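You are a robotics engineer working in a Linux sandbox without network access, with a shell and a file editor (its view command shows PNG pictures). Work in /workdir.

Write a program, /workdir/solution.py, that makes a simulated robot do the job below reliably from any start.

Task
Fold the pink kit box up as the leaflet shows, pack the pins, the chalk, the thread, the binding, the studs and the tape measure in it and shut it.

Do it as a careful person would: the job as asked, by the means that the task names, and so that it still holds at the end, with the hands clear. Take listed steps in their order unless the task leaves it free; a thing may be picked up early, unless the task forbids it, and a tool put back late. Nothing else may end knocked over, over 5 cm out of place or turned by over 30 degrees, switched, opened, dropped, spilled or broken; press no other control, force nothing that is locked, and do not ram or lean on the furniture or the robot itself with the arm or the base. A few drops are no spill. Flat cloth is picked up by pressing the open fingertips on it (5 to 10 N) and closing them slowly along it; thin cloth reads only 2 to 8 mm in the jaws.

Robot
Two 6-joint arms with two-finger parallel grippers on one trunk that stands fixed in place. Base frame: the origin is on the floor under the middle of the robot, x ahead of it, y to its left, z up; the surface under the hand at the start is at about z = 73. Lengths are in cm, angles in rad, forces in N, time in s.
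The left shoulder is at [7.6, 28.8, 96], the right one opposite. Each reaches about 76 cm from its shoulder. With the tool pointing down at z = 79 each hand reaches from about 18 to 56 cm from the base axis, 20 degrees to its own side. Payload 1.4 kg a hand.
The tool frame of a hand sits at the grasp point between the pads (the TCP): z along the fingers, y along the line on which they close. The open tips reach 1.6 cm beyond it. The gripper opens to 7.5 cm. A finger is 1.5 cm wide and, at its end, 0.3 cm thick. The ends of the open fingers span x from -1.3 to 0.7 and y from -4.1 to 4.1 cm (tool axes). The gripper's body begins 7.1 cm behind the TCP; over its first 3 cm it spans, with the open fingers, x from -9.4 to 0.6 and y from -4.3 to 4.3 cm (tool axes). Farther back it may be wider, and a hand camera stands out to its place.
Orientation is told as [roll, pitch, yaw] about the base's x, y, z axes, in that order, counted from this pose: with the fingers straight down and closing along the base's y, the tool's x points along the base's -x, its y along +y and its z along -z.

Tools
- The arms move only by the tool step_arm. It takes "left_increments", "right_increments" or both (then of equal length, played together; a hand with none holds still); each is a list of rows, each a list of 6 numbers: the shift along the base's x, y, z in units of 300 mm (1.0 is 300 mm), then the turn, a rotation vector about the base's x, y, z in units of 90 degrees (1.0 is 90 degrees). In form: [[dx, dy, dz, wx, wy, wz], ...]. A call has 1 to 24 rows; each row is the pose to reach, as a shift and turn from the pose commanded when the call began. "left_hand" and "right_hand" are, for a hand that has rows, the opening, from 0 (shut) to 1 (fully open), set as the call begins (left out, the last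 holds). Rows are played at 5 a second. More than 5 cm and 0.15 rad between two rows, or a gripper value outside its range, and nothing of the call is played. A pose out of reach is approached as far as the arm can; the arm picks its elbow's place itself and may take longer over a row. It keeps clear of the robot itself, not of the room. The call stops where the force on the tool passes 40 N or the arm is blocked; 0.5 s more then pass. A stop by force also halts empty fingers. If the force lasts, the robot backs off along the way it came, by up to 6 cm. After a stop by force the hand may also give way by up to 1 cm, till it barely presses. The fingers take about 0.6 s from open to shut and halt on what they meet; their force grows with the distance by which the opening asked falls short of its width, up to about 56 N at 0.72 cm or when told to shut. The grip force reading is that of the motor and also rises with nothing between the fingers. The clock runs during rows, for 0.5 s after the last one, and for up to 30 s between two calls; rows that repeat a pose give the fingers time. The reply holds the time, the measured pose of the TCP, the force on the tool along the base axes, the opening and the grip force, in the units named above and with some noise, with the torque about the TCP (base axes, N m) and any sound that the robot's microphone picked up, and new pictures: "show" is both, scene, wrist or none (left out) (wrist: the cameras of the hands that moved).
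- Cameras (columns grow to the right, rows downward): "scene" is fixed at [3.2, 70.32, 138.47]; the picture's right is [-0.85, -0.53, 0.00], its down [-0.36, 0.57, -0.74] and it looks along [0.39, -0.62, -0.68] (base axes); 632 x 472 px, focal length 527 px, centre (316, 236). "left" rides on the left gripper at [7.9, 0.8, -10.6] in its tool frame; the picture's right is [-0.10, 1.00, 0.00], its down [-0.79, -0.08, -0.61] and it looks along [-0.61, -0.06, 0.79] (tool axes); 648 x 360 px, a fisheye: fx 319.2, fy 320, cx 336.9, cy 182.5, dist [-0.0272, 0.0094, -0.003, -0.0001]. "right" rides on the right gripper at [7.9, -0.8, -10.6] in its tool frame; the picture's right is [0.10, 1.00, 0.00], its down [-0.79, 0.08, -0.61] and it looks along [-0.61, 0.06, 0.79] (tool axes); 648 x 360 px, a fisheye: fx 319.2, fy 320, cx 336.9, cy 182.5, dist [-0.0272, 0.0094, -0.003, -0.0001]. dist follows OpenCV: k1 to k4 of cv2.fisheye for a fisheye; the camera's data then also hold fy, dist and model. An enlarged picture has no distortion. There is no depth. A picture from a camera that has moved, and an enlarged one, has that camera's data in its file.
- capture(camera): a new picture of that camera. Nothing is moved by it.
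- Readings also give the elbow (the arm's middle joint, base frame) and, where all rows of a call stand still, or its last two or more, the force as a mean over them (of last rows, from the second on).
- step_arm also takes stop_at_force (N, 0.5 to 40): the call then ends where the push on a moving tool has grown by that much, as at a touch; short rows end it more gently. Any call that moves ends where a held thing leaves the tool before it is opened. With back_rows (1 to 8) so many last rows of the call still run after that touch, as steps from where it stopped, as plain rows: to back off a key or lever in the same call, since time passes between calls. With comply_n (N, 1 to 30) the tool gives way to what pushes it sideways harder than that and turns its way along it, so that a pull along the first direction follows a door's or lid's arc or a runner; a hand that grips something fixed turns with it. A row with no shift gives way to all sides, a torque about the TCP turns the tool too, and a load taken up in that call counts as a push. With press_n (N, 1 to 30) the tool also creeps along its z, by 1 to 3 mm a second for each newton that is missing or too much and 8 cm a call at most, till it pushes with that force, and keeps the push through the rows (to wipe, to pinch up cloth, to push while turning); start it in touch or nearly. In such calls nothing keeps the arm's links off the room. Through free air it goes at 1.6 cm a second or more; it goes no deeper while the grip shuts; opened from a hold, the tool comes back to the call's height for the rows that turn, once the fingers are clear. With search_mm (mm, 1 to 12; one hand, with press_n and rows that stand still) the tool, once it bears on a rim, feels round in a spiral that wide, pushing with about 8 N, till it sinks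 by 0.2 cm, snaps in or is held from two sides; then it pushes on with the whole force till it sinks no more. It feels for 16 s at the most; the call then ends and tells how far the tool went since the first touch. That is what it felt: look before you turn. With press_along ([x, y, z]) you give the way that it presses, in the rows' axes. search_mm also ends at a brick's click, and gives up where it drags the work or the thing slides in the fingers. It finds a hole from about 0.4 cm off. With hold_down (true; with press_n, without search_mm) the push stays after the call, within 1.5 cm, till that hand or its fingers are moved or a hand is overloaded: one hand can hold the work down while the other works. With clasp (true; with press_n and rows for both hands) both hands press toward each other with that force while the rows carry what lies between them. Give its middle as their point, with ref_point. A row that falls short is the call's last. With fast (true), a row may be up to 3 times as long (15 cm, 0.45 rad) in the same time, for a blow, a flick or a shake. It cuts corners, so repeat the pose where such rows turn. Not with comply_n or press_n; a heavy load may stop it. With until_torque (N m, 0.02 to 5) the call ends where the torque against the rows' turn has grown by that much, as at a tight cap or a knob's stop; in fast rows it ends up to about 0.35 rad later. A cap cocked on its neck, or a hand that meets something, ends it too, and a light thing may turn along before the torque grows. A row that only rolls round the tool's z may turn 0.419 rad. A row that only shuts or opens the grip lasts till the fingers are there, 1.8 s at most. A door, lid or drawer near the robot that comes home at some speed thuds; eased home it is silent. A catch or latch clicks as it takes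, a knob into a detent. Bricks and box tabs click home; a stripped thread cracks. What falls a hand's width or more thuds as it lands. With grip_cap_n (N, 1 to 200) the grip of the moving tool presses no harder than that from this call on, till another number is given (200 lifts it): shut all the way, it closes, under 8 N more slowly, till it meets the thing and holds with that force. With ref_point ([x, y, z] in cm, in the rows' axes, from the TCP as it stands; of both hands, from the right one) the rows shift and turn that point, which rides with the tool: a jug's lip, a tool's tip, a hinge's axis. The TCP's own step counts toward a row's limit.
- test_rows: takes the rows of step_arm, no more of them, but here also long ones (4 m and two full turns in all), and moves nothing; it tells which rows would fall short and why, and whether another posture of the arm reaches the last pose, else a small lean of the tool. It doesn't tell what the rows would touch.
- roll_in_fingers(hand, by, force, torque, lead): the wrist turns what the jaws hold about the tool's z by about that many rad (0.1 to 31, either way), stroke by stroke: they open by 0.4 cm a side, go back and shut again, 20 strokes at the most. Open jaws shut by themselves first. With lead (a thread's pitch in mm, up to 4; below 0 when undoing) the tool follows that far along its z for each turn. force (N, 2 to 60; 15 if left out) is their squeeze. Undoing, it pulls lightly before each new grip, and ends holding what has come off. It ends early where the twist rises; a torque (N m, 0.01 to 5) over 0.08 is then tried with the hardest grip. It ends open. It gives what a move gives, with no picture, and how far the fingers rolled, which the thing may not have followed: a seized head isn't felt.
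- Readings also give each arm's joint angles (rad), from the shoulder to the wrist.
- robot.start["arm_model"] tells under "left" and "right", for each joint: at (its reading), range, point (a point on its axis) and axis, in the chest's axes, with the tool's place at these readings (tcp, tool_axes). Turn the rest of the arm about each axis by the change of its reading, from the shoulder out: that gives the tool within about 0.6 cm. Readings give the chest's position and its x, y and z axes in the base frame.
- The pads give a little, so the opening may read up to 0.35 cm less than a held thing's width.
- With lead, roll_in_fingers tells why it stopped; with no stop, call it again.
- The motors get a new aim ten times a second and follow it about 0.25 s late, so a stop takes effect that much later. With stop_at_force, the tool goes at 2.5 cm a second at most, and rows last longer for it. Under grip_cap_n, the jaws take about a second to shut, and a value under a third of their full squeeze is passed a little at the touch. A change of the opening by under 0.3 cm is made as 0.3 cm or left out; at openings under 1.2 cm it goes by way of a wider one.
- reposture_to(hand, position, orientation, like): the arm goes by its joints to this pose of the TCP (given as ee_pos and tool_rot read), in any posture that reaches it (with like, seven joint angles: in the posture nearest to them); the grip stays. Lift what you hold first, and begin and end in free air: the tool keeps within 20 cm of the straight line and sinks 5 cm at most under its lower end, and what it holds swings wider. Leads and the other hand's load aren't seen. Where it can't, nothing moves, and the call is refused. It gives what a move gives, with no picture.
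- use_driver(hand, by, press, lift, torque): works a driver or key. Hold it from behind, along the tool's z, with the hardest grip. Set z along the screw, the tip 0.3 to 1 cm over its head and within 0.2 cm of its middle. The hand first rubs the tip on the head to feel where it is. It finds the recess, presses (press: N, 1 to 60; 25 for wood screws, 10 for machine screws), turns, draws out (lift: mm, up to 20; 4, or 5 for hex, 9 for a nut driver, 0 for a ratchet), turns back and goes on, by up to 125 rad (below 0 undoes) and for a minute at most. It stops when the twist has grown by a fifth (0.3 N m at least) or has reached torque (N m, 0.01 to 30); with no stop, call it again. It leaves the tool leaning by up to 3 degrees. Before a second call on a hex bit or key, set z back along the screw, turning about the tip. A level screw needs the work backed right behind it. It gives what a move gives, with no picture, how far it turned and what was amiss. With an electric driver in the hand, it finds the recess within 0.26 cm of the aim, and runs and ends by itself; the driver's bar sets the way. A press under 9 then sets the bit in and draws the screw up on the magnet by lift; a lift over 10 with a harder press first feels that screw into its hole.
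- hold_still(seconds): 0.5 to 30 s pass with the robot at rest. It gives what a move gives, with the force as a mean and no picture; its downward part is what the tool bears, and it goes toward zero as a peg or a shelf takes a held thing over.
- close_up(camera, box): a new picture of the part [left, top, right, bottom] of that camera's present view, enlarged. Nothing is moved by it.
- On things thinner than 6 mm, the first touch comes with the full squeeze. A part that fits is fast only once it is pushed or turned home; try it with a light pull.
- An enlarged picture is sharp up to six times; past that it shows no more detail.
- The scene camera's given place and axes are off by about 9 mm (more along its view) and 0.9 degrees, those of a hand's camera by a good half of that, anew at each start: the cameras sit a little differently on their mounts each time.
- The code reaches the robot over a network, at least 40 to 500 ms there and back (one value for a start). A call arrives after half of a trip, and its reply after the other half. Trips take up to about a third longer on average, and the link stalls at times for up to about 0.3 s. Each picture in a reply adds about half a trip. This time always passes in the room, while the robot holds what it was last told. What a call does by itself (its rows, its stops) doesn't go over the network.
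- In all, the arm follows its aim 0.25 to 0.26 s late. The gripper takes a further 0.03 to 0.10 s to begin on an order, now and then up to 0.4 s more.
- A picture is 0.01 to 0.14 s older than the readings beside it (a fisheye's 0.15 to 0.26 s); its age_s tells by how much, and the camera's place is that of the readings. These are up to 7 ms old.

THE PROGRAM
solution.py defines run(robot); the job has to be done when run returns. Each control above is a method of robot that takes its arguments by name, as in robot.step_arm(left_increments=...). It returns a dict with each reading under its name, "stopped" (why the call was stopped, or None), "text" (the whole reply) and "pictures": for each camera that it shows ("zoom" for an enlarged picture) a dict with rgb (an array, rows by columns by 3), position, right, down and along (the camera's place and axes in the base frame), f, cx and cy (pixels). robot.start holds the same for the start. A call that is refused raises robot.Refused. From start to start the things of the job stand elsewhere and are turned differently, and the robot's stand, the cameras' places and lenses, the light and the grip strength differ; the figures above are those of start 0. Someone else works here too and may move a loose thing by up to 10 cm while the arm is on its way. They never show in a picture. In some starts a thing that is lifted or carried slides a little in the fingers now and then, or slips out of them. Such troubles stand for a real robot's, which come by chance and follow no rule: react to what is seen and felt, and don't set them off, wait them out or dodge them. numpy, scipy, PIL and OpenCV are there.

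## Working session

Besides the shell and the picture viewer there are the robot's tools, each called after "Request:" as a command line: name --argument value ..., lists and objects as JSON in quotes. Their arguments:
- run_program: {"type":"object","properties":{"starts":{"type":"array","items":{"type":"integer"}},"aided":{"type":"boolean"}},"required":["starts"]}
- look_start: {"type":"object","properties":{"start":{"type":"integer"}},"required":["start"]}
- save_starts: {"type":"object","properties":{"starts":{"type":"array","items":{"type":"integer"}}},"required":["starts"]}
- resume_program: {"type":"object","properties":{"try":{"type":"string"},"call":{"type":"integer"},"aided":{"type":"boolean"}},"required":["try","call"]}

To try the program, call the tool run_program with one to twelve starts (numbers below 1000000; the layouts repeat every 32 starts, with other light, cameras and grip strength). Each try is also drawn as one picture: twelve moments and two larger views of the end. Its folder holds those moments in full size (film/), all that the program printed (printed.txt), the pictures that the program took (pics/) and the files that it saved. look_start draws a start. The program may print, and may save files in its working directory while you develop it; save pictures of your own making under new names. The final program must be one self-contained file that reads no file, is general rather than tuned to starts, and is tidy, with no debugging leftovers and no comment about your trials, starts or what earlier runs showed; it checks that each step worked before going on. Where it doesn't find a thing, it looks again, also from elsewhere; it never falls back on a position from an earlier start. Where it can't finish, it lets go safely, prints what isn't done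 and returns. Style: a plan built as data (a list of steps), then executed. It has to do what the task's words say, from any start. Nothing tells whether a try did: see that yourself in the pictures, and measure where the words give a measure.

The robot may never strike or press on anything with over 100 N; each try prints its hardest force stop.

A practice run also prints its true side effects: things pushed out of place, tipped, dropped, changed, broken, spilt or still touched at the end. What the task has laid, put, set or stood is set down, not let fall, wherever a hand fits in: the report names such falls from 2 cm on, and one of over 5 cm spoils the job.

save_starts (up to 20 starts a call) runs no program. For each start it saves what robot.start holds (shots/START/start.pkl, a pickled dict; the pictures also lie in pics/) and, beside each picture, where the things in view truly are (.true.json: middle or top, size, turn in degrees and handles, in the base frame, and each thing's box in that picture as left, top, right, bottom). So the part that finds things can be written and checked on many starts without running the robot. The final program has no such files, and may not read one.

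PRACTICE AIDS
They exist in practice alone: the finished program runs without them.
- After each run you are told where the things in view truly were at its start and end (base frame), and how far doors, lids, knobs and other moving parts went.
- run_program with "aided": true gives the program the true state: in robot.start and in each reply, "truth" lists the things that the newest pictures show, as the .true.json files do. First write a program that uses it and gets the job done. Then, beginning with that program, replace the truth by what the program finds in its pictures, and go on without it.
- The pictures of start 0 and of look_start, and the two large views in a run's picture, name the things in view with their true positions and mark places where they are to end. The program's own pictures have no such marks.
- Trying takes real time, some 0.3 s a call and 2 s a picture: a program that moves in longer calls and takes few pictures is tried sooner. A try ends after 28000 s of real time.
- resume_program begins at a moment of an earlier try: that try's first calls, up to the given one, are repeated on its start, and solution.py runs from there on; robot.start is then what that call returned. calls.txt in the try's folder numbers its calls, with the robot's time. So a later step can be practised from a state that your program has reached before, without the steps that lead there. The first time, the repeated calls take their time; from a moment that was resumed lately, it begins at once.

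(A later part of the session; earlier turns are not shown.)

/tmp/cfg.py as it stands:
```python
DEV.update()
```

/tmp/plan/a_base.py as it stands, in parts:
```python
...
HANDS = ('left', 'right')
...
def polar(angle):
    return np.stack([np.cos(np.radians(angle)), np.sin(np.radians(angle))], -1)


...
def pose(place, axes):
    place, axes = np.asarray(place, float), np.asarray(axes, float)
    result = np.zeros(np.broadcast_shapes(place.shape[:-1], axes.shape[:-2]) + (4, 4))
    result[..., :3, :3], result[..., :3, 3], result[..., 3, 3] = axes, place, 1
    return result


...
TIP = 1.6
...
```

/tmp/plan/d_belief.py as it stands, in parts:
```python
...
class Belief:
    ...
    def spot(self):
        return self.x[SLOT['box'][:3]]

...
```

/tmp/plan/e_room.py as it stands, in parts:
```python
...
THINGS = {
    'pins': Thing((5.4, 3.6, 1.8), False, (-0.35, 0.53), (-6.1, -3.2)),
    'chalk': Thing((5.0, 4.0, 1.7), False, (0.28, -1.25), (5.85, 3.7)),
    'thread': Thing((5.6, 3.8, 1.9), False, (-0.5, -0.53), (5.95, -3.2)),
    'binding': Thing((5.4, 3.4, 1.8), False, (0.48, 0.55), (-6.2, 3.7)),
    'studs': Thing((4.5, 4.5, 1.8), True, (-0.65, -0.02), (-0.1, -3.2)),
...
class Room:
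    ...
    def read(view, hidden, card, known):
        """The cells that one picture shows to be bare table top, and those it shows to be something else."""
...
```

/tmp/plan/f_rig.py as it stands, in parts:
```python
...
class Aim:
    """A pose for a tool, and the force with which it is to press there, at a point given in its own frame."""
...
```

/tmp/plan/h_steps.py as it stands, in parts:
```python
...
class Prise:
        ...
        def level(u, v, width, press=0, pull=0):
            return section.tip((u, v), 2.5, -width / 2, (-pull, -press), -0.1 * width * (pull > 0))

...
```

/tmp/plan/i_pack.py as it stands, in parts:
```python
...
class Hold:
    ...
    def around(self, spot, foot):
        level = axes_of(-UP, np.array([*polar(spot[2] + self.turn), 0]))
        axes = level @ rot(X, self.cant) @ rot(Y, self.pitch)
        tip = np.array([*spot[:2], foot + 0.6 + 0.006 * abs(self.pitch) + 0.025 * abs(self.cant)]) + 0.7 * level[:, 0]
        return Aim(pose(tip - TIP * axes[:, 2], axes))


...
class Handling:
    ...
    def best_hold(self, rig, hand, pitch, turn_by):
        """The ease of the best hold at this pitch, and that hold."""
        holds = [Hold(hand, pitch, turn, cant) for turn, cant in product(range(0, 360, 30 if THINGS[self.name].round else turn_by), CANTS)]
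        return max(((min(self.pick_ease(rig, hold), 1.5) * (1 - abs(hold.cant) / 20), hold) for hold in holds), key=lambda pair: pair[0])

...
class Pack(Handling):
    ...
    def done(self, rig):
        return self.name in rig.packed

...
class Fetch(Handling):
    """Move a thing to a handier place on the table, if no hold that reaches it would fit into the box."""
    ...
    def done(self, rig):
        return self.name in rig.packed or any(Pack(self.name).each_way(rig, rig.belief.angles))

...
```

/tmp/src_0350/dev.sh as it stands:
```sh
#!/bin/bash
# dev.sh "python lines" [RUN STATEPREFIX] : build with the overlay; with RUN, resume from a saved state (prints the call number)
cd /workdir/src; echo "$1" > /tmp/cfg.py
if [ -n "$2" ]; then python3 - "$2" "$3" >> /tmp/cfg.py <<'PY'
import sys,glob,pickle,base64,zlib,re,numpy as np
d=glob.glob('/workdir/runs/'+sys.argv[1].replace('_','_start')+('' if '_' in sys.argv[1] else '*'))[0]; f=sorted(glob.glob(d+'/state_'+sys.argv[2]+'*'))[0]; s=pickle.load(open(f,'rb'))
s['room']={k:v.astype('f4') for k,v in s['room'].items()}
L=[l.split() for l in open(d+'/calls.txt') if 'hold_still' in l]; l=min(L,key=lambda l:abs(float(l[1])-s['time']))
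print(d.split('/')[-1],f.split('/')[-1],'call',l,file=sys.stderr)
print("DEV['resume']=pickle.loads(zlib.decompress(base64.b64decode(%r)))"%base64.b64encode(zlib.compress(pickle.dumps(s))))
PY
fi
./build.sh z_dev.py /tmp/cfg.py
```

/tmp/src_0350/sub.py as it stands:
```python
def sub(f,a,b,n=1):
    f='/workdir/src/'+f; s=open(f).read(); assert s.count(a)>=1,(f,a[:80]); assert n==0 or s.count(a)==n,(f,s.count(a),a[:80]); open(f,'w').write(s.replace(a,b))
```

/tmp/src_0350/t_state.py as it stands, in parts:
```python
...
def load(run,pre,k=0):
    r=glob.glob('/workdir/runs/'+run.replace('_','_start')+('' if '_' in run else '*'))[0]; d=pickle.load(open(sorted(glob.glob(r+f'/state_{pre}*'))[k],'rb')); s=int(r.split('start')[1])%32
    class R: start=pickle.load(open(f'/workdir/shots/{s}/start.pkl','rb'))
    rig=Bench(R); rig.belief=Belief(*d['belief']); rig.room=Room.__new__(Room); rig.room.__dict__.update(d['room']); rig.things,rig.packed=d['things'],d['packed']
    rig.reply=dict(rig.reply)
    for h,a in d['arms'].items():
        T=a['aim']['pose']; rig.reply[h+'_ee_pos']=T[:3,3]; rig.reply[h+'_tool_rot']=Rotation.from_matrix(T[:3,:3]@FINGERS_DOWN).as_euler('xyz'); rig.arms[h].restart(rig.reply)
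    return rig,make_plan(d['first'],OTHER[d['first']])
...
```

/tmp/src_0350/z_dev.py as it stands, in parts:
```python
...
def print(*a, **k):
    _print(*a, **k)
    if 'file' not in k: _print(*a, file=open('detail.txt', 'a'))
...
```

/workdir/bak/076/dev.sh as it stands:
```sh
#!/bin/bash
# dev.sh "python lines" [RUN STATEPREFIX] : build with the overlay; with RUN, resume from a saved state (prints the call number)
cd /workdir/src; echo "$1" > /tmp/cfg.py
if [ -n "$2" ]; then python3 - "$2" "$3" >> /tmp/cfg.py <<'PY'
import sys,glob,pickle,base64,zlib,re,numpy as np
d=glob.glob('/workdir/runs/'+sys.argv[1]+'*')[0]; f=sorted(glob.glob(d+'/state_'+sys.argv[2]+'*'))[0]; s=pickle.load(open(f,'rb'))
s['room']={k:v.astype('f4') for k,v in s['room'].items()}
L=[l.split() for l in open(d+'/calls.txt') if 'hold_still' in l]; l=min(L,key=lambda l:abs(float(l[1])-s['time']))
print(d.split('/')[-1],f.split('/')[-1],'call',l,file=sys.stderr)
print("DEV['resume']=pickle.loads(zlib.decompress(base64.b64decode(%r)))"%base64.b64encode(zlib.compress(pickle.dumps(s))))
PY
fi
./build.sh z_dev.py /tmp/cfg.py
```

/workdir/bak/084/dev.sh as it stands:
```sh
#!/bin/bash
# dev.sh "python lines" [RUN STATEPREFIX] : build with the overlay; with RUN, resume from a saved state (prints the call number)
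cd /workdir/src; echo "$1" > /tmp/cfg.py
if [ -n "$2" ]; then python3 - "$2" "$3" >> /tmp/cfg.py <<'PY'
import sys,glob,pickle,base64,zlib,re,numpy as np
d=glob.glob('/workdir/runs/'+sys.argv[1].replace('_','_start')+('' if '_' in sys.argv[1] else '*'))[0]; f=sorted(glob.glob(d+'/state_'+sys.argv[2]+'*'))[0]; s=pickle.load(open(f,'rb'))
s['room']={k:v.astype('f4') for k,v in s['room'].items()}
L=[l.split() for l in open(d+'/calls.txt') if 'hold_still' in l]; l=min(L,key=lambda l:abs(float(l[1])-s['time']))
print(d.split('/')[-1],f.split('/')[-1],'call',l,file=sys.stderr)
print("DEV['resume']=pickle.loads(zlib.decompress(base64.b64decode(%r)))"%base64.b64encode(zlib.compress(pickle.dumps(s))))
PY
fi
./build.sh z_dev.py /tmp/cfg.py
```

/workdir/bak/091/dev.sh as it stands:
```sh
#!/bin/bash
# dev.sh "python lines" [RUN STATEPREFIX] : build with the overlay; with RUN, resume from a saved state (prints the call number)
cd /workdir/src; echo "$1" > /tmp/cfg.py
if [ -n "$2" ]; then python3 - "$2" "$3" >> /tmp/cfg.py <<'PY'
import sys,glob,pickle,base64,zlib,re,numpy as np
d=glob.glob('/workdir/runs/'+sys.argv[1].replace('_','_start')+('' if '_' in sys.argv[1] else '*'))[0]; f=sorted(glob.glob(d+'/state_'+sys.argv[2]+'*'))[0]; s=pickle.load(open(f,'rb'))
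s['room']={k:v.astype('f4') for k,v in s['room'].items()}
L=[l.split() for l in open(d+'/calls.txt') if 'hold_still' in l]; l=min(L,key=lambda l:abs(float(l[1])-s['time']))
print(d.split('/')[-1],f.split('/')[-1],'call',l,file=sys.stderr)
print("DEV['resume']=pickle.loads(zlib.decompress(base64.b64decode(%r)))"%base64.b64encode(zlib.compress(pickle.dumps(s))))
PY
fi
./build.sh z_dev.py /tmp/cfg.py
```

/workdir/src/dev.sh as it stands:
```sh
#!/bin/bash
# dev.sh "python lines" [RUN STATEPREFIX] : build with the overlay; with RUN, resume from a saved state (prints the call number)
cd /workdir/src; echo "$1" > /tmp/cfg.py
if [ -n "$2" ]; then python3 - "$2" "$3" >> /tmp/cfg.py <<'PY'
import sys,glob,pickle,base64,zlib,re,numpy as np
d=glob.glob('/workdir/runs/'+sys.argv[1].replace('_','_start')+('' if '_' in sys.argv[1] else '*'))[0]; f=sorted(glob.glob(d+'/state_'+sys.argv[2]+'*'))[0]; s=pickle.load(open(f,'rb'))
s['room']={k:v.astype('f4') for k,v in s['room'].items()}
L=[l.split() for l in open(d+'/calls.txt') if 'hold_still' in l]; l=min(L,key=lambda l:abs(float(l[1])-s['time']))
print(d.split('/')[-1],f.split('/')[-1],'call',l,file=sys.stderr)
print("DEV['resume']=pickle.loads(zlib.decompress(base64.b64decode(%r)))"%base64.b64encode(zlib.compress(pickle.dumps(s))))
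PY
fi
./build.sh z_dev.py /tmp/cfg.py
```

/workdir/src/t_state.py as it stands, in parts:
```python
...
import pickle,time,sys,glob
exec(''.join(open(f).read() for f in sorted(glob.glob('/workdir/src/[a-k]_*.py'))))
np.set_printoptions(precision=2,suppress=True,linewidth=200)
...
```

```bash
cd /workdir && grep -n "0.7 \* level\|0\.7" bak/090/i_pack.py bak/089/i_pack.py dev/lib.py | head; grep -n "def gripper_skin" -A28 src/a_base.py src/b_box.py | head -60; python3 - <<'E'
import sys; sys.path.insert(0,'/workdir/src')
from sub import sub
sub('i_pack.py',"""        tip = np.array([*spot[:2], foot + 0.6 + 0.006 * abs(self.pitch) + 0.025 * abs(self.cant)]) + 0.7 * level[:, 0]
        return Aim(pose(tip - TIP * axes[:, 2], axes))""","""        tip = np.array([*spot[:2], foot + 0.6 + 0.006 * abs(self.pitch) + 0.025 * abs(self.cant)])
        return Aim(pose(tip + polar(self.pitch) @ (0.35, 0.8) * level[:, 0] - TIP * axes[:, 2], axes))""")
E
cat > /tmp/h4.py <<'E'
exec(open('/workdir/src/t_state.py').read())
for run,pre in (('102_66','27'),('102_98','27'),('102_66','19'),('102_100','19'),('102_68','19')):
    try: rig,plan=load(run,pre)
    except Exception as e: rig,plan=load(run,'20')
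    for n in THINGS:
        if n in rig.packed: continue
        f=Fetch(n)
        if not f.done(rig): print(run,n,rig.things[n],[(round(e,2),h.hand[0],h.pitch,h.turn,h.cant) for hand in HANDS for p in (0,-12,-24,-32,-38,-42,-45) for e,h in [f.best_hold(rig,hand,p,90)] if e>0])
E
python3 /tmp/h4.py
```

```text
bak/090/i_pack.py:9:    tip = np.array([*spot[:2], foot + 0.6 + 0.006 * abs(pitch) + 0.025 * abs(cant)]) + 0.7 * level[:, 0]
bak/089/i_pack.py:9:    tip = np.array([*spot[:2], foot + 0.6 + 0.006 * abs(pitch) + 0.025 * abs(cant)]) + 0.7 * level[:, 0]
src/a_base.py:241:def gripper_skin(width):
src/a_base.py-242-    """Points (x, y, z, radius) on the gripper, opened this wide, from 2.5 cm above its tips on."""
src/a_base.py-243-    skin = [(*point, 0) for height, count in ((3, 4), (4, 4), (5, 5), (5.8, 6), (6.65, 8), (7.8, 8))
src/a_base.py-244-            for point in finger_slice(height, width, count).reshape(-1, 3)]
src/a_base.py-245-    skin += [(x, y, TIP - h, 0) for x in np.linspace(-9.4, 0.6, 7) for y in np.linspace(-4.4, 4.4, 5) for h in (8.4, 10.3)]
src/a_base.py-246-    skin += [(-CRANK, 0, TIP - h, 3) for h in (13, 16, 19, 22)] + [(x, 0, -12.2, 1) for x in (0, 1.5, 3, 4.5, 6)]
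src/a_base.py-247-    return np.array(skin + [(8.3, 0, -12, 2.6)])
src/a_base.py-248-
102_66 studs (array([66.5 , -7.72,  0.  ]), 0.9) [(1.5, 'r', -38, 210, 0), (1.5, 'r', -42, 180, 0), (np.float64(0.52), 'r', -45, 180, 7)]
102_98 studs (array([67.29, -6.95,  0.  ]), 0.9) [(np.float64(0.52), 'r', -38, 180, -10), (1.5, 'r', -42, 210, 0), (np.float64(0.52), 'r', -45, 180, 7)]
102_66 pins (array([ 65.37,   1.68, -78.29]), 0.9) [(np.float64(0.05), 'l', -38, 270, 13), (np.float64(0.31), 'l', -42, 270, 10), (np.float64(0.52), 'l', -45, 270, 7), (np.float64(0.03), 'r', -42, 270, -13), (np.float64(0.52), 'r', -45, 270, -7)]
102_66 studs (array([66.5 , -7.72,  0.  ]), 0.9) [(1.5, 'r', -38, 210, 0), (1.5, 'r', -42, 180, 0), (np.float64(0.52), 'r', -45, 180, 7)]
102_100 thread (array([ 60.99,  -6.15, -63.7 ]), 0.9) [(np.float64(0.17), 'l', -38, 180, -13), (np.float64(0.75), 'l', -42, 180, -7), (np.float64(0.52), 'l', -45, 180, -7), (1.5, 'r', -32, 270, 0), (1.5, 'r', -38, 270, 0), (1.5, 'r', -42, 270, 0), (np.float64(0.52), 'r', -45, 270, 7)]
102_68 thread (array([ 60.73,  -4.79, -63.34]), 0.9) [(np.float64(0.52), 'l', -38, 180, -10), (1.2, 'l', -42, 180, -4), (np.float64(0.52), 'l', -45, 180, -7), (1.5, 'r', -32, 270, 0), (1.5, 'r', -38, 270, 0), (1.5, 'r', -42, 270, 0), (np.float64(0.52), 'r', -45, 270, 7)]
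```

```bash
cd /workdir && src/dev.sh "DEV.update(stop=31)" 102_66 27; tail -11 /tmp/plans.txt | cut -c1-330
```

```text
2595 ../solution.py
098_58 [38.29 23.05 46.5 ]: Pr >(36,25,70) Fo Pr Fo >(38,31,178) Ea Ea Pr Ra0.9 Ro0.9 Ea Ea >(62,31,82) Pr Fo Pr Fo >(46,15,28) Pr Fo Pa Pa Pa Pa Pa Pa >(38,11,10) Cr Sh 5 legs 45 s
098_59 [37.79 18.83  7.96]: >drag(40,23,8) Pr0.9 >drag(50,25,8) >(34,31,-94) Fo Pr Fo Ea0.8 >(38,27,-178) Ea Pr Ra Ro Ea Ea >(60,17,68) Pr Fo0.8 Pr Fo >(44,11,20) Pr Fo Pa >(32,7,44) Pa Pa Pa Pa Pa >(38,9,8) Cr Sh 8 legs 62 s
098_60 [ 32.35   8.06 -85.91]: Pr Fo >(36,30,-98) Pr Fo >(38,26,178) Ea Ea Pr Ra Ro Ea Ea >(60,18,70) Pr Fo Pr Fo >(46,14,28) Pr Fo Pa >(34,6,40) Pa Pa Pa Pa Pa >(38,8,10) Cr Sh 6 legs 52 s
098_61 [ 32.12  21.33 -61.35]: Pr >(32,27,-103) Fo Pr Fo >(38,29,179) Ea Ea Pr Ra Ro Ea Ea >(58,13,65) Pr Fo0.7 Pr Fo >(44,11,23) Pr Fo Pa >(30,11,-31) Pa Pa Pa Pa Pa >(38,11,11) Cr Sh 6 legs 64 s
098_62 [ 32.24  21.66 -18.34]: >drag(40,30,-18) Pr1.0 >drag(44,30,-18) >(32,30,-96) Fo Pr Fo Ea0.8 >(38,28,180) Ea Pr Ra Ro Ea Ea >(62,28,78) Pr Fo Pr Fo0.8 >(44,16,30) Pr Fo Pa Pa >(34,4,36) Pa Pa Pa Pa >(36,10,6) Cr Sh 8 legs 86 s
098_63 [ 34.42  14.08 -63.86]: Pr0.7 >(32,28,-100) Fo Pr Fo Ea0.8 >(38,28,-178) Ea Pr Ra Ro Ea Ea >(60,22,74) Pr Fo1.0 Pr Fo >(46,10,20) Pr Fo Pa Pa >(36,6,26) Pa Pa Pa Pa >(36,10,8) Cr Sh 6 legs 59 s
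098_64 [  33.43   25.62 -101.4 ]: Pr Fo Pr Fo >(39,26,-173) Ea Ea Pr Ra Ro Ea Ea >(57,48,121) Pr Fo Pr Fo0.8 Pr0.8 Fo >(31,8,43) Pa Pa Pa Pa Pa Pa >(29,10,1) Cr Sh 4 legs 52 s
098_65 [ 34.58   8.43 -21.34]: >drag(41,26,-21) Pr0.8 >drag(45,26,-21) >(33,28,-99) Fo Pr Fo Ea0.8 >(39,26,-177) Ea Pr Ra Ro Ea Ea >(55,28,81) Pr >(57,30,87) Fo Pr >(51,-4,45) Fo >(43,6,15) Pr Fo Pa >(39,2,27) Pa Pa Pa Pa Pa >(39,4,3) Cr Sh 10 legs 74 s
099_103 [ 29.74   9.3  -70.27]: >drag(34,31,-70) Pr Fo Pr Fo >(38,27,-178) Ea Ea Pr Ra Ro Ea Ea >(58,27,80) Pr Fo0.8 Pr Fo0.9 >(42,13,20) Pr Fo Pa >(32,7,44) Pa Pa Pa Pa Pa >(38,7,8) Cr Sh 6 legs 46 s
099_104 [37.1  24.86 16.32]: >drag(37,9,16) Pr >drag(51,27,16) >(35,29,-98) Fo Pr Fo Ea0.7 >(39,27,-176) Ea Pr Ra Ro Ea Ea >(61,31,82) Pr Fo Pr Fo >(41,13,16) Pr Fo Pa >(33,5,40) Pa Pa Pa Pa Pa >(35,3,-2) Cr Sh 8 legs 79 s
099_69 [ 32.89  27.87 -18.2 ]: >drag(45,32,-18) Pr0.9 >(35,32,-90) Fo Pr Fo >(37,28,174) Ea Ea Pr Ra Ro Ea >(49,16,48) Ea Pr >(59,36,90) Fo Pr Fo >(49,36,150) Pr Fo Pa Pa >(37,18,-126) Pa Pa Pa Pa >(35,6,-0) Cr Sh 8 legs 78 s102_start66 state_27_1799.5.pkl call ['740', '1799.5', 's', 'hold_still']
```

Request:
resume_program --try "102_start66" --call 740 --aided true

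```text
start 66: the program ran to its end; ended at 1913 s after 52 calls; force stops 0; side effects: none; picture: runs/103_start66/film.png
truly, at the start (base frame, cm): pink kit box middle [33.4, 25.7, 73.1], turned 11.0 degrees; pins middle [65.4, 2.1, 74.8], turned -80.0 degrees; pink kit box inside top [33.4, 25.9, 73.3], turned 11.0 degrees; chalk middle [57.4, -8.3, 74.7], turned -90.0 degrees; thread middle [47.5, 0.4, 74.8], turned -76.0 degrees; binding middle [48.4, -9.2, 74.8], turned -87.0 degrees; studs middle [66.3, -7.4, 74.8], turned -84.0 degrees; tape measure middle [56.4, 1.0, 74.8], turned -84.0 degrees; pink kit box front wall middle [35.5, 15.3, 73.1], turned to -0.0 degrees (shut 90.0, open 0.0); pink kit box left front ear middle [22.8, 12.6, 73.1], turned to -0.0 degrees (shut 90.0, open 0.0); pink kit box wall top middle [36.1, 12.7, 73.1], turned to -0.0 degrees (shut 90.0, open 0.0); pink kit box inner wall middle [36.6, 10.0, 73.1], turned to -0.0 degrees (shut 90.0, open 0.0); pink kit box left side middle [20.6, 23.1, 73.1], turned to 0.0 degrees (shut 90.0, open 0.0); pink kit box right front ear middle [48.4, 17.8, 73.1], turned to -0.0 degrees (shut 90.0, open 0.0); pink kit box back wall middle [31.4, 36.1, 73.1], turned to -0.0 degrees (shut 90.0, open 0.0); pink kit box left back ear middle [18.6, 33.5, 73.1], turned to 0.0 degrees (shut 90.0, open 0.0)
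truly, at the end (base frame, cm): pink kit box middle [30.7, 7.5, 73.1], turned 44.0 degrees; pins middle [28.7, 0.6, 74.2], turned -46.0 degrees; pink kit box inside top [30.6, 7.6, 73.3], turned 44.0 degrees; chalk middle [31.6, 13.2, 74.1], turned -46.0 degrees; thread middle [36.2, 9.0, 74.2], turned -46.0 degrees; binding middle [23.5, 5.4, 74.2], turned 134.0 degrees; studs middle [32.7, 5.2, 74.2], turned -9.0 degrees; tape measure middle [27.2, 10.2, 74.2], turned 79.0 degrees; pink kit box left back ear middle [19.3, 7.6, 75.6], turned to 85.3 degrees (shut 90.0, open 0.0); pink kit box back wall middle [23.3, 15.0, 73.2], turned to 0.0 degrees (shut 90.0, open 0.0); pink kit box right back ear middle [30.9, 18.6, 75.5], turned to 89.9 degrees (shut 90.0, open 0.0); pink kit box left side middle [23.0, 0.0, 75.6], turned to 89.5 degrees (shut 90.0, open 0.0); pink kit box wall top middle [36.2, 1.9, 78.0], turned to 81.5 degrees (shut 90.0, open 0.0); pink kit box inner wall middle [35.9, 2.1, 75.7], turned to 97.6 degrees (shut 90.0, open 0.0); pink kit box right side middle [38.3, 14.9, 75.6], turned to 90.0 degrees (shut 90.0, open 0.0); pink kit box front wall middle [36.4, 1.6, 75.6], turned to 89.5 degrees (shut 90.0, open 0.0)
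truly, parts that move: pink kit box front wall turns from 90 (shut) to 0 (open) degrees: -0 at the start, -0.3 to 90.6 on the way, 89.5 at the end; pink kit box left front ear turns from 90 (shut) to 0 (open) degrees: -0 at the start, -14.7 to 147.1 on the way, 89.6 at the end; pink kit box wall top turns from 90 (shut) to 0 (open) degrees: -0 at the start, -0.7 to 82.5 on the way, 81.5 at the end; pink kit box inner wall turns from 90 (shut) to 0 (open) degrees: -0 at the start, -0 to 126.4 on the way, 97.6 at the end; pink kit box left side turns from 90 (shut) to 0 (open) degrees: 0 at the start, 0 to 143 on the way, 89.5 at the end; pink kit box right front ear turns from 90 (shut) to 0 (open) degrees: -0 at the start, -21.6 to 154.7 on the way, 89.6 at the end; pink kit box back wall turns from 90 (shut) to 0 (open) degrees: -0 at the start, -1.4 to 0.5 on the way, 0 at the end; pink kit box left back ear turns from 90 (shut) to 0 (open) degrees: 0 at the start, -14.9 to 147.2 on the way, 85.3 at the end
stopped
cpu 6
```

```bash
cd /workdir; grep -v " see " runs/103*/detail.txt | cut -c1-190; tail -n +23 /tmp/plans.txt | cut -c1-330
```

```text
1801 == 27 fetching the studs  2.0
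1812  thing studs True [0.05] [-0.3 -0.5  0. ]  
1830  thing studs True [0.08] [ 0.1 -0.6  0. ]  
1832 == 28 packing the studs Hold(hand='left', pitch=0, turn=60, cant=0) 2.0
1845  thing studs True [0.03] [ 0.2 -0.4  0. ]  
1868  thing studs True [0.03] [-0.1 -0.2 -0. ]  [ -0.2  -3.  -42.7]
1870 == 30 packing the tape measure Hold(hand='right', pitch=10, turn=330, cant=10) 2.0
1881  thing tape measure True [0.11, 0.11] [ 0. -0.  0.]  
1911  thing tape measure True [0.04] [-0.  -0.3  0. ]  [ -0.7   4.3 -44.9]
stopped
cpu 6
099_70 [ 34.07  21.86 -93.43]: Pr Fo Pr >(36,28,-99) Fo Ea0.9 >(38,30,177) Ea Pr Ra Ro Ea Ea >(62,30,81) Pr Fo Pr Fo0.9 >(44,12,27) Pr Fo Pa Pa Pa Pa >(32,14,9) Pa Pa Cr0.7 >(36,12,15) Sh 6 legs 56 s
099_73 [ 37.97  14.98 -75.65]: Pr Fo >(36,29,-100) Pr Fo Ea0.9 >(38,25,176) Ea Pr Ra Ro Ea Ea >(62,23,74) Pr Fo Pr Fo >(46,13,26) Pr Fo Pa >(34,5,44) Pa Pa Pa Pa Pa >(34,5,2) Cr Sh 6 legs 60 s
099_74 [ 42.15  19.47 -73.68]: Pr Fo >(36,27,-104) Pr Fo Ea0.8 >(38,33,-176) Ea Pr >(34,33,-164) Ra0.9 Ro0.9 Ea Ea >(62,31,82) Pr Fo Pr Fo0.8 >(40,11,16) Pr Fo Pa >(32,9,40) Pa Pa Pa Pa Pa >(30,11,4) Cr0.9 Sh0.9 7 legs 46 s
099_75 [ 40.5   18.97 -89.83]: Pr Fo Pr1.0 >(34,31,-96) Fo Ea0.8 >(36,33,-180) Ea Pr Ra0.6 Ro0.6 Ea Ea >(62,27,78) Pr Fo Pr Fo >(48,19,30) Pr Fo Pa Pa Pa >(34,15,12) Pa Pa Pa Cr Sh 5 legs 69 s
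099_76 [43.53 23.99 11.26]: Pr0.9 >(32,32,89) Fo Pr Fo >(38,28,179) Ea Ea Pr Ra Ro Ea Ea >(62,26,77) Pr Fo Pr Fo >(46,14,29) Pr Fo Pa >(32,2,-7) Pa Pa Pa Pa Pa Cr Sh 5 legs 47 s
099_77 [52.41 21.42 26.43]: >drag(30,11,26) Pr Fo0.9 >(34,15,-58) >(40,19,-88) Pr Fo >(42,29,-166) Ea Ea Pr Ra0.8 Ro0.8 Ea Ea0.9 >(58,45,116) Pr Fo Pr Fo >(42,19,26) Pr Fo Pa >(30,7,44) Pa Pa Pa Pa Pa >(34,7,2) Cr Sh 8 legs 61 s
099_78 [ 36.92  20.4  -60.15]: Pr >(33,30,-96) Fo Pr Fo Ea0.8 >(39,26,180) Ea Pr Ra Ro Ea Ea >(61,20,72) Pr Fo0.9 Pr Fo >(45,14,30) Pr Fo Pa >(37,4,30) Pa Pa Pa Pa Pa >(37,6,6) Cr Sh 6 legs 62 s
099_93 [ 32.24  21.26 -61.12]: Pr >(32,27,-103) Fo Pr Fo Ea0.7 >(38,29,179) Ea Pr Ra Ro Ea Ea >(60,27,77) Pr Fo0.7 Pr Fo0.7 >(38,15,17) Pr Fo Pa >(34,19,-109) Pa Pa Pa >(34,13,11) Pa Pa Cr0.8 Sh 6 legs 63 s
099_99 [ 36.46  21.73 -51.11]: Pr0.8 >(34,30,-69) Fo Pr Fo >(46,28,-147) Ea Ea Pr >(36,34,-153) Ra0.4 Ro0.4 >(40,38,-159) Ea Ea >(60,24,75) Pr Fo Pr Fo >(48,20,33) Pr Fo Pa Pa >(32,16,-51) Pa Pa Pa Pa >(32,14,9) Cr0.5 Sh0.5 8 legs 73 s
```

```bash
cd /workdir && rm -rf bak/092 && cp -r src bak/092 && src/dev.sh "DEV.update()"
```

```text
2594 ../solution.py
```

Request:
run_program --starts '[105,106,107,108,109,110,111,112,113,114,115,116]' --aided true

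```text
start 105: the program ran to its end; ended at 1821 s after 730 calls; force stops 0; side effects: none; picture: runs/104_start105/film.png
truly, at the start (base frame, cm): pink kit box middle [37.7, 15.1, 73.1], turned -76.0 degrees; pins middle [48.2, -16.6, 74.8], turned -49.0 degrees; pink kit box inside top [37.9, 15.1, 73.3], turned -76.0 degrees; chalk middle [46.8, -29.6, 74.7], turned -59.0 degrees; thread middle [33.8, -27.3, 74.8], turned -45.0 degrees; binding middle [39.6, -35.0, 74.8], turned -56.0 degrees; studs middle [54.0, -24.3, 74.8], turned -53.0 degrees; tape measure middle [41.1, -22.1, 74.8], turned -53.0 degrees; pink kit box right front ear middle [30.6, -0.2, 73.1], turned to -0.0 degrees (shut 90.0, open 0.0); pink kit box wall top middle [24.8, 11.8, 73.1], turned to -0.0 degrees (shut 90.0, open 0.0); pink kit box inner wall middle [22.2, 11.1, 73.1], turned to -0.0 degrees (shut 90.0, open 0.0); pink kit box front wall middle [27.5, 12.5, 73.1], turned to -0.0 degrees (shut 90.0, open 0.0); pink kit box right side middle [41.0, 2.4, 73.1], turned to 0.0 degrees (shut 90.0, open 0.0); pink kit box left front ear middle [24.1, 25.1, 73.1], turned to -0.0 degrees (shut 90.0, open 0.0); small work board middle [43.9, -25.8, 73.4], turned -53.0 degrees; pink kit box right back ear middle [51.2, 5.0, 73.1], turned to 0.0 degrees (shut 90.0, open 0.0)
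truly, at the end (base frame, cm): pink kit box middle [35.1, 5.2, 73.1], turned 1.0 degrees; pink kit box inside top [35.1, 5.3, 73.3], turned 1.0 degrees; small work board middle [43.9, -25.8, 73.4], turned -53.0 degrees; pink kit box back wall middle [34.9, 13.4, 75.6], turned to 87.5 degrees (shut 90.0, open 0.0); pink kit box left back ear middle [26.9, 12.8, 75.6], turned to 89.4 degrees (shut 90.0, open 0.0); pink kit box lid middle [35.1, 5.9, 77.8], turned to 93.8 degrees (shut 90.0, open 0.0); pink kit box right lid wing middle [45.2, 5.8, 75.9], turned to 92.5 degrees (shut 90.0, open 0.0); pink kit box wall top middle [35.3, -2.7, 78.0], turned to 83.0 degrees (shut 90.0, open 0.0); pink kit box right side middle [45.8, 5.4, 75.6], turned to 89.4 degrees (shut 90.0, open 0.0); pink kit box front wall middle [35.3, -3.0, 75.6], turned to 89.4 degrees (shut 90.0, open 0.0); pink kit box inner wall middle [35.3, -2.3, 75.7], turned to 96.1 degrees (shut 90.0, open 0.0); pink kit box lid flap middle [35.3, -1.9, 75.6], turned to 85.9 degrees (shut 90.0, open 0.0); pink kit box left lid wing middle [25.0, 5.4, 75.9], turned to 92.4 degrees (shut 90.0, open 0.0); pink kit box left side middle [24.4, 4.9, 75.6], turned to 89.4 degrees (shut 90.0, open 0.0)
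truly, parts that move: pink kit box right front ear turns from 90 (shut) to 0 (open) degrees: -0 at the start, -19.2 to 155.2 on the way, 89.6 at the end; pink kit box wall top turns from 90 (shut) to 0 (open) degrees: -0 at the start, -0.3 to 84.3 on the way, 83 at the end; pink kit box inner wall turns from 90 (shut) to 0 (open) degrees: -0 at the start, -0 to 126.4 on the way, 96.1 at the end; pink kit box front wall turns from 90 (shut) to 0 (open) degrees: -0 at the start, -0.2 to 90.6 on the way, 89.4 at the end; pink kit box right side turns from 90 (shut) to 0 (open) degrees: 0 at the start, 0 to 144.4 on the way, 89.4 at the end; pink kit box left front ear turns from 90 (shut) to 0 (open) degrees: -0 at the start, -16.6 to 146.9 on the way, 89.6 at the end; pink kit box right back ear turns from 90 (shut) to 0 (open) degrees: 0 at the start, -19.6 to 154.1 on the way, 89.4 at the end; pink kit box left back ear turns from 90 (shut) to 0 (open) degrees: 0 at the start, -17 to 147.1 on the way, 89.4 at the end
The box is folded, packed and shut.
cpu 156

start 106: the program ran to its end; ended at 2167 s after 807 calls; force stops 0; side effects: none; picture: runs/104_start106/film.png
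truly, at the start (base frame, cm): pink kit box middle [41.5, 18.7, 73.1], turned -75.0 degrees; pins middle [55.8, -4.3, 74.8], turned -77.0 degrees; pink kit box inside top [41.7, 18.7, 73.3], turned -75.0 degrees; chalk middle [48.5, -15.2, 74.7], turned -87.0 degrees; thread middle [38.0, -7.3, 74.8], turned -73.0 degrees; binding middle [39.6, -16.7, 74.8], turned -84.0 degrees; studs middle [57.4, -13.7, 74.8], turned -81.0 degrees; tape measure middle [46.9, -6.0, 74.8], turned -81.0 degrees; pink kit box front wall middle [31.3, 15.9, 73.1], turned to -0.0 degrees (shut 90.0, open 0.0); pink kit box wall top middle [28.7, 15.2, 73.1], turned to -0.0 degrees (shut 90.0, open 0.0); pink kit box inner wall middle [26.1, 14.5, 73.1], turned to -0.0 degrees (shut 90.0, open 0.0); pink kit box right front ear middle [34.6, 3.3, 73.1], turned to -0.0 degrees (shut 90.0, open 0.0); small work board middle [47.7, -10.5, 73.4], turned -81.0 degrees; pink kit box right side middle [44.9, 6.1, 73.1], turned to 0.0 degrees (shut 90.0, open 0.0); pink kit box left front ear middle [27.7, 28.5, 73.1], turned to -0.0 degrees (shut 90.0, open 0.0); pink kit box left side middle [38.1, 31.3, 73.1], turned to 0.0 degrees (shut 90.0, open 0.0)
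truly, at the end (base frame, cm): pink kit box middle [31.8, 12.3, 73.1], turned 9.0 degrees; pink kit box back wall middle [30.6, 20.4, 75.6], turned to 87.5 degrees (shut 90.0, open 0.0); pink kit box lid middle [31.7, 13.0, 77.7], turned to 94.1 degrees (shut 90.0, open 0.0); pink kit box right lid wing middle [41.7, 14.2, 75.9], turned to 93.9 degrees (shut 90.0, open 0.0); pink kit box right side middle [42.3, 13.9, 75.6], turned to 89.8 degrees (shut 90.0, open 0.0); pink kit box left back ear middle [22.7, 18.8, 75.6], turned to 89.6 degrees (shut 90.0, open 0.0); pink kit box wall top middle [33.0, 4.5, 78.0], turned to 81.5 degrees (shut 90.0, open 0.0); small work board middle [47.7, -10.5, 73.4], turned -80.0 degrees; pink kit box left lid wing middle [21.7, 11.2, 75.9], turned to 91.8 degrees (shut 90.0, open 0.0); pink kit box inner wall middle [32.9, 4.9, 75.7], turned to 97.6 degrees (shut 90.0, open 0.0); pink kit box front wall middle [33.1, 4.2, 75.6], turned to 89.5 degrees (shut 90.0, open 0.0); pink kit box left side middle [21.3, 10.6, 75.6], turned to 89.5 degrees (shut 90.0, open 0.0)
truly, parts that move: pink kit box front wall turns from 90 (shut) to 0 (open) degrees: -0 at the start, -0.2 to 90.6 on the way, 89.5 at the end; pink kit box wall top turns from 90 (shut) to 0 (open) degrees: -0 at the start, -1.6 to 83 on the way, 81.5 at the end; pink kit box inner wall turns from 90 (shut) to 0 (open) degrees: -0 at the start, -0.1 to 127.4 on the way, 97.6 at the end; pink kit box right front ear turns from 90 (shut) to 0 (open) degrees: -0 at the start, -18 to 154.3 on the way, 89.6 at the end; pink kit box right side turns from 90 (shut) to 0 (open) degrees: 0 at the start, 0 to 144 on the way, 89.8 at the end; pink kit box left front ear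 turns from 90 (shut) to 0 (open) degrees: -0 at the start, -17.9 to 147.3 on the way, 89.6 at the end; pink kit box left side turns from 90 (shut) to 0 (open) degrees: 0 at the start, 0 to 143.9 on the way, 89.5 at the end; pink kit box left back ear turns from 90 (shut) to 0 (open) degrees: 0 at the start, -18.2 to 147.3 on the way, 89.6 at the end
While packing the pins: the arm fell short
While packing the pins: the jaws did not close on the pins
While packing the pins: the jaws did not close on the pins
While packing the pins: the pins lay elsewhere
The box is folded, packed and shut.
cpu 167

start 107: the program ran to its end; ended at 1869 s after 751 calls; force stops 0; side effects: none; picture: runs/104_start107/film.png
truly, at the start (base frame, cm): pink kit box middle [41.1, 19.3, 73.1], turned -90.0 degrees; pins middle [37.9, -5.5, 74.8], turned -9.0 degrees; pink kit box inside top [41.2, 19.3, 73.3], turned -90.0 degrees; chalk middle [45.2, -16.4, 74.7], turned -19.0 degrees; thread middle [33.8, -23.0, 74.8], turned -5.0 degrees; binding middle [43.1, -25.2, 74.8], turned -16.0 degrees; studs middle [47.2, -7.7, 74.8], turned -13.0 degrees; tape measure middle [36.0, -14.3, 74.8], turned -13.0 degrees; small work board middle [40.5, -15.3, 73.4], turned -13.0 degrees; pink kit box right front ear middle [30.4, 6.2, 73.1], turned to -0.0 degrees (shut 90.0, open 0.0); pink kit box right side middle [41.1, 6.2, 73.1], turned to 0.0 degrees (shut 90.0, open 0.0); pink kit box front wall middle [30.5, 19.2, 73.1], turned to -0.0 degrees (shut 90.0, open 0.0); pink kit box wall top middle [27.8, 19.2, 73.1], turned to -0.0 degrees (shut 90.0, open 0.0); pink kit box inner wall middle [25.1, 19.2, 73.1], turned to -0.0 degrees (shut 90.0, open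 0.0); pink kit box right back ear middle [51.6, 6.2, 73.1], turned to 0.0 degrees (shut 90.0, open 0.0); pink kit box back wall middle [51.6, 19.3, 73.1], turned to -0.0 degrees (shut 90.0, open 0.0)
truly, at the end (base frame, cm): pink kit box middle [35.8, 14.6, 73.1], turned 12.0 degrees; pink kit box back wall middle [34.1, 22.7, 75.6], turned to 87.5 degrees (shut 90.0, open 0.0); pink kit box lid middle [35.6, 15.3, 77.8], turned to 93.8 degrees (shut 90.0, open 0.0); pink kit box right lid wing middle [45.6, 17.1, 75.9], turned to 92.4 degrees (shut 90.0, open 0.0); pink kit box right side middle [46.2, 16.7, 75.6], turned to 89.4 degrees (shut 90.0, open 0.0); pink kit box left back ear middle [26.4, 20.6, 75.6], turned to 89.4 degrees (shut 90.0, open 0.0); small work board middle [40.5, -15.4, 73.4], turned -13.0 degrees; pink kit box wall top middle [37.4, 6.9, 78.0], turned to 80.7 degrees (shut 90.0, open 0.0); pink kit box left lid wing middle [25.8, 12.9, 75.9], turned to 92.1 degrees (shut 90.0, open 0.0); pink kit box inner wall middle [37.3, 7.3, 75.7], turned to 98.3 degrees (shut 90.0, open 0.0); pink kit box left side middle [25.3, 12.4, 75.6], turned to 89.4 degrees (shut 90.0, open 0.0); pink kit box front wall middle [37.4, 6.6, 75.6], turned to 89.5 degrees (shut 90.0, open 0.0)
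truly, parts that move: pink kit box right front ear turns from 90 (shut) to 0 (open) degrees: -0 at the start, -17.5 to 154.8 on the way, 89.6 at the end; pink kit box right side turns from 90 (shut) to 0 (open) degrees: 0 at the start, 0 to 143.8 on the way, 89.4 at the end; pink kit box front wall turns from 90 (shut) to 0 (open) degrees: -0 at the start, -0.2 to 90.7 on the way, 89.5 at the end; pink kit box wall top turns from 90 (shut) to 0 (open) degrees: -0 at the start, -0.9 to 82.3 on the way, 80.7 at the end; pink kit box inner wall turns from 90 (shut) to 0 (open) degrees: -0 at the start, -0 to 126.6 on the way, 98.3 at the end; pink kit box right back ear turns from 90 (shut) to 0 (open) degrees: 0 at the start, -17.8 to 154.4 on the way, 89.4 at the end; pink kit box back wall turns from 90 (shut) to 0 (open) degrees: -0 at the start, -1 to 90.5 on the way, 87.5 at the end; pink kit box left side turns from 90 (shut) to 0 (open) degrees: 0 at the start, 0 to 143.2 on the way, 89.4 at the end
The box is folded, packed and shut.
cpu 164

start 108: the program ran to its end; ended at 2106 s after 833 calls; force stops 2, the hardest at 40 N; side effects: none; picture: runs/104_start108/film.png
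truly, at the start (base frame, cm): pink kit box middle [43.1, 24.2, 73.1], turned 11.0 degrees; pins middle [50.1, -30.8, 74.8], turned 154.0 degrees; pink kit box inside top [43.0, 24.4, 73.3], turned 11.0 degrees; chalk middle [46.2, -18.2, 74.7], turned 144.0 degrees; thread middle [59.1, -15.2, 74.8], turned 158.0 degrees; binding middle [50.7, -10.4, 74.8], turned 147.0 degrees; studs middle [41.8, -26.0, 74.8], turned 150.0 degrees; tape measure middle [54.4, -22.9, 74.8], turned 150.0 degrees; pink kit box left front ear middle [32.4, 11.1, 73.1], turned to -0.0 degrees (shut 90.0, open 0.0); pink kit box left side middle [30.3, 21.6, 73.1], turned to 0.0 degrees (shut 90.0, open 0.0); small work board middle [50.4, -20.6, 73.4], turned 150.0 degrees; pink kit box wall top middle [45.7, 11.2, 73.1], turned to -0.0 degrees (shut 90.0, open 0.0); pink kit box inner wall middle [46.2, 8.6, 73.1], turned to -0.0 degrees (shut 90.0, open 0.0); pink kit box front wall middle [45.2, 13.9, 73.1], turned to -0.0 degrees (shut 90.0, open 0.0); pink kit box left back ear middle [28.2, 31.9, 73.1], turned to 0.0 degrees (shut 90.0, open 0.0); pink kit box back wall middle [41.0, 34.6, 73.1], turned to -0.0 degrees (shut 90.0, open 0.0)
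truly, at the end (base frame, cm): small work board middle [50.4, -20.6, 73.4], turned 150.0 degrees; pink kit box back wall middle [34.1, 10.0, 75.6], turned to 87.5 degrees (shut 90.0, open 0.0); pink kit box wall top middle [34.3, -6.1, 78.0], turned to 82.0 degrees (shut 90.0, open 0.0); pink kit box left back ear middle [26.2, 9.5, 75.6], turned to 89.4 degrees (shut 90.0, open 0.0); pink kit box front wall middle [34.3, -6.4, 75.6], turned to 89.5 degrees (shut 90.0, open 0.0); pink kit box lid middle [34.2, 2.5, 77.8], turned to 93.9 degrees (shut 90.0, open 0.0); pink kit box inner wall middle [34.3, -5.7, 75.7], turned to 97.0 degrees (shut 90.0, open 0.0); pink kit box lid flap middle [34.3, -5.3, 75.6], turned to 85.8 degrees (shut 90.0, open 0.0); pink kit box right lid wing middle [44.3, 2.3, 75.9], turned to 92.3 degrees (shut 90.0, open 0.0); pink kit box right side middle [44.9, 1.9, 75.6], turned to 90.2 degrees (shut 90.0, open 0.0)
truly, parts that move: pink kit box left front ear turns from 90 (shut) to 0 (open) degrees: -0 at the start, -17.2 to 148.2 on the way, 89.6 at the end; pink kit box left side turns from 90 (shut) to 0 (open) degrees: 0 at the start, 0 to 143.7 on the way, 89.7 at the end; pink kit box wall top turns from 90 (shut) to 0 (open) degrees: -0 at the start, -0.7 to 83.3 on the way, 82 at the end; pink kit box inner wall turns from 90 (shut) to 0 (open) degrees: -0 at the start, -0.1 to 126.3 on the way, 97 at the end; pink kit box front wall turns from 90 (shut) to 0 (open) degrees: -0 at the start, -0.2 to 90.6 on the way, 89.5 at the end; pink kit box left back ear turns from 90 (shut) to 0 (open) degrees: 0 at the start, -17.5 to 143.3 on the way, 89.4 at the end; pink kit box back wall turns from 90 (shut) to 0 (open) degrees: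 -0 at the start, -2.6 to 90.5 on the way, 87.5 at the end; pink kit box lid turns from 90 (shut) to 0 (open) degrees: 0 at the start, -0.7 to 93.9 on the way, 93.9 at the end
While lifting the right side: stopped in row 8 (left hand): the force on the tool passed its limit at 40 N (the readings are from after the stop); the commanded pose is now the measured one
While lifting the right side: stopped in row 9 (left hand): the force on the tool passed its limit at 40 N (the readings are from after the stop); the commanded pose is now the measured one
While turning in the right back ear: the arm fell short
While turning in the right back ear: the ear is not between the jaws
While turning in the right back ear: the arm fell short
The box is folded, packed and shut.
cpu 147

start 109: the program ran to its end; ended at 2422 s after 841 calls; force stops 2, the hardest at 40 N; side effects: kit tape was dropped, not set down; tape measure was let fall 9 cm into its place; picture: runs/104_start109/film.png
truly, at the start (base frame, cm): pink kit box middle [52.6, 20.3, 73.1], turned 25.0 degrees; pins middle [60.5, -21.4, 74.8], turned -114.0 degrees; pink kit box inside top [52.5, 20.4, 73.3], turned 25.0 degrees; chalk middle [48.1, -25.7, 74.7], turned -124.0 degrees; thread middle [44.6, -13.0, 74.8], turned -110.0 degrees; binding middle [40.1, -21.5, 74.8], turned -121.0 degrees; studs middle [56.1, -29.9, 74.8], turned -118.0 degrees; tape measure middle [52.5, -17.4, 74.8], turned -118.0 degrees; pink kit box left side middle [40.8, 14.7, 73.1], turned to 0.0 degrees (shut 90.0, open 0.0); pink kit box left back ear middle [36.3, 24.2, 73.1], turned to 0.0 degrees (shut 90.0, open 0.0); pink kit box left front ear middle [45.4, 5.0, 73.1], turned to -0.0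 degrees (shut 90.0, open 0.0); small work board middle [50.3, -21.4, 73.4], turned -118.0 degrees; pink kit box left lid wing middle [32.8, 34.1, 73.1], turned to 0.0 degrees (shut 90.0, open 0.0); pink kit box back wall middle [48.1, 29.9, 73.1], turned to -0.0 degrees (shut 90.0, open 0.0); pink kit box front wall middle [57.1, 10.7, 73.1], turned to -0.0 degrees (shut 90.0, open 0.0); pink kit box wall top middle [58.3, 8.2, 73.1], turned to -0.0 degrees (shut 90.0, open 0.0)
truly, at the end (base frame, cm): pink kit box middle [36.0, 4.2, 73.1], turned 0.0 degrees; pink kit box inside top [36.0, 4.4, 73.3], turned 0.0 degrees; pink kit box back wall middle [36.0, 12.5, 75.6], turned to 87.4 degrees (shut 90.0, open 0.0); small work board middle [50.3, -21.4, 73.4], turned -118.0 degrees; pink kit box left back ear middle [28.0, 12.1, 75.6], turned to 89.4 degrees (shut 90.0, open 0.0); pink kit box lid middle [36.0, 4.9, 77.8], turned to 93.3 degrees (shut 90.0, open 0.0); pink kit box wall top middle [35.9, -3.7, 78.0], turned to 81.1 degrees (shut 90.0, open 0.0); pink kit box right lid wing middle [46.1, 4.6, 76.0], turned to 92.3 degrees (shut 90.0, open 0.0); pink kit box right side middle [46.6, 4.2, 75.6], turned to 89.4 degrees (shut 90.0, open 0.0); pink kit box front wall middle [35.9, -4.0, 75.6], turned to 89.5 degrees (shut 90.0, open 0.0); pink kit box inner wall middle [35.9, -3.3, 75.7], turned to 98.0 degrees (shut 90.0, open 0.0); pink kit box lid flap middle [35.9, -2.8, 75.8], turned to 86.3 degrees (shut 90.0, open 0.0); pink kit box left lid wing middle [25.8, 4.6, 76.0], turned to 92.6 degrees (shut 90.0, open 0.0); pink kit box left side middle [25.3, 4.2, 75.6], turned to 89.3 degrees (shut 90.0, open 0.0)
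truly, parts that move: pink kit box left side turns from 90 (shut) to 0 (open) degrees: 0 at the start, 0 to 147.9 on the way, 89.3 at the end; pink kit box left back ear turns from 90 (shut) to 0 (open) degrees: 0 at the start, -27.8 to 145.5 on the way, 89.4 at the end; pink kit box left front ear turns from 90 (shut) to 0 (open) degrees: -0 at the start, -27.8 to 147.5 on the way, 89.6 at the end; pink kit box left lid wing turns from 90 (shut) to 0 (open) degrees: 0 at the start, 0 to 156.8 on the way, 92.6 at the end; pink kit box back wall turns from 90 (shut) to 0 (open) degrees: -0 at the start, -0.8 to 90.5 on the way, 87.4 at the end; pink kit box front wall turns from 90 (shut) to 0 (open) degrees: -0 at the start, -0.4 to 90.6 on the way, 89.5 at the end; pink kit box wall top turns from 90 (shut) to 0 (open) degrees: -0 at the start, -0.8 to 82.7 on the way, 81.1 at the end; pink kit box lid turns from 90 (shut) to 0 (open) degrees: 0 at the start, -0.4 to 93.3 on the way, 93.3 at the end
While folding the right side: the arm fell short
While turning in the right front ear: stopped in row 6 (right hand): the force on the tool passed its limit at 40 N (the readings are from after the stop); the commanded pose is now the measured one
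While packing the pins: the jaws did not close on the pins
While packing the studs: stopped in row 3 (right hand): the force on the tool passed its limit at 40 N (the readings are from after the stop); the commanded pose is now the measured one
While packing the tape measure: the arm fell short
While packing the tape measure: the tape measure lay elsewhere
The box is folded, packed and shut.
cpu 159

start 110: the program did not end by itself; ended at 107 s after 40 calls; force stops 0; side effects: none; picture: runs/104_start110/film.png
truly, at the start (base frame, cm): pink kit box middle [37.3, 20.4, 73.1], turned -60.0 degrees; pins middle [52.3, -26.3, 74.8], turned -103.0 degrees; pink kit box inside top [37.4, 20.5, 73.3], turned -60.0 degrees; chalk middle [40.9, -32.9, 74.7], turned -113.0 degrees; thread middle [35.1, -21.1, 74.8], turned -99.0 degrees; binding middle [32.3, -30.3, 74.8], turned -110.0 degrees; studs middle [49.5, -35.5, 74.8], turned -107.0 degrees; tape measure middle [43.6, -23.9, 74.8], turned -107.0 degrees; small work board middle [42.3, -28.3, 73.4], turned -107.0 degrees; pink kit box right front ear middle [34.4, 3.7, 73.1], turned to -0.0 degrees (shut 90.0, open 0.0); pink kit box inner wall middle [23.4, 12.4, 73.1], turned to -0.0 degrees (shut 90.0, open 0.0); pink kit box wall top middle [25.7, 13.8, 73.1], turned to -0.0 degrees (shut 90.0, open 0.0); pink kit box front wall middle [28.1, 15.1, 73.1], turned to -0.0 degrees (shut 90.0, open 0.0); pink kit box right side middle [43.8, 9.0, 73.1], turned to 0.0 degrees (shut 90.0, open 0.0); pink kit box left front ear middle [21.5, 26.4, 73.1], turned to -0.0 degrees (shut 90.0, open 0.0); pink kit box left side middle [30.8, 31.7, 73.1], turned to 0.0 degrees (shut 90.0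, open 0.0)
truly, at the end (base frame, cm): pink kit box middle [37.3, 20.4, 73.1], turned -60.0 degrees; pins middle [52.3, -26.3, 74.8], turned -103.0 degrees; pink kit box inside top [37.4, 20.5, 73.3], turned -60.0 degrees; chalk middle [40.9, -32.9, 74.7], turned -113.0 degrees; thread middle [35.1, -21.1, 74.8], turned -99.0 degrees; binding middle [32.3, -30.3, 74.8], turned -110.0 degrees; studs middle [49.5, -35.5, 74.8], turned -107.0 degrees; tape measure middle [43.6, -23.9, 74.8], turned -107.0 degrees; pink kit box front wall middle [28.1, 15.1, 73.1], turned to -0.0 degrees (shut 90.0, open 0.0); pink kit box wall top middle [25.7, 13.8, 73.1], turned to -0.0 degrees (shut 90.0, open 0.0); pink kit box inner wall middle [23.4, 12.4, 73.1], turned to -0.0 degrees (shut 90.0, open 0.0); pink kit box left side middle [30.8, 31.7, 73.1], turned to 0.0 degrees (shut 90.0, open 0.0); pink kit box left front ear middle [21.5, 26.4, 73.1], turned to -0.0 degrees (shut 90.0, open 0.0); pink kit box back wall middle [46.5, 25.6, 73.1], turned to -0.0 degrees (shut 90.0, open 0.0); pink kit box right side middle [43.8, 9.0, 73.1], turned to 0.0 degrees (shut 90.0, open 0.0); pink kit box right front ear middle [34.4, 3.7, 73.1], turned to -0.0 degrees (shut 90.0, open 0.0)
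truly, parts that move: pink kit box right front ear turns from 90 (shut) to 0 (open) degrees: -0 at the start, -0 to -0 on the way, -0 at the end; pink kit box inner wall turns from 90 (shut) to 0 (open) degrees: -0 at the start, -0 to -0 on the way, -0 at the end; pink kit box wall top turns from 90 (shut) to 0 (open) degrees: -0 at the start, -0 to -0 on the way, -0 at the end; pink kit box front wall turns from 90 (shut) to 0 (open) degrees: -0 at the start, -0 to -0 on the way, -0 at the end; pink kit box right side turns from 90 (shut) to 0 (open) degrees: 0 at the start, 0 to 0 on the way, 0 at the end; pink kit box left front ear turns from 90 (shut) to 0 (open) degrees: -0 at the start, -0 to -0 on the way, -0 at the end; pink kit box left side turns from 90 (shut) to 0 (open) degrees: 0 at the start, 0 to 0 on the way, 0 at the end; pink kit box left back ear turns from 90 (shut) to 0 (open) degrees: 0 at the start, 0 to 0 on the way, 0 at the end

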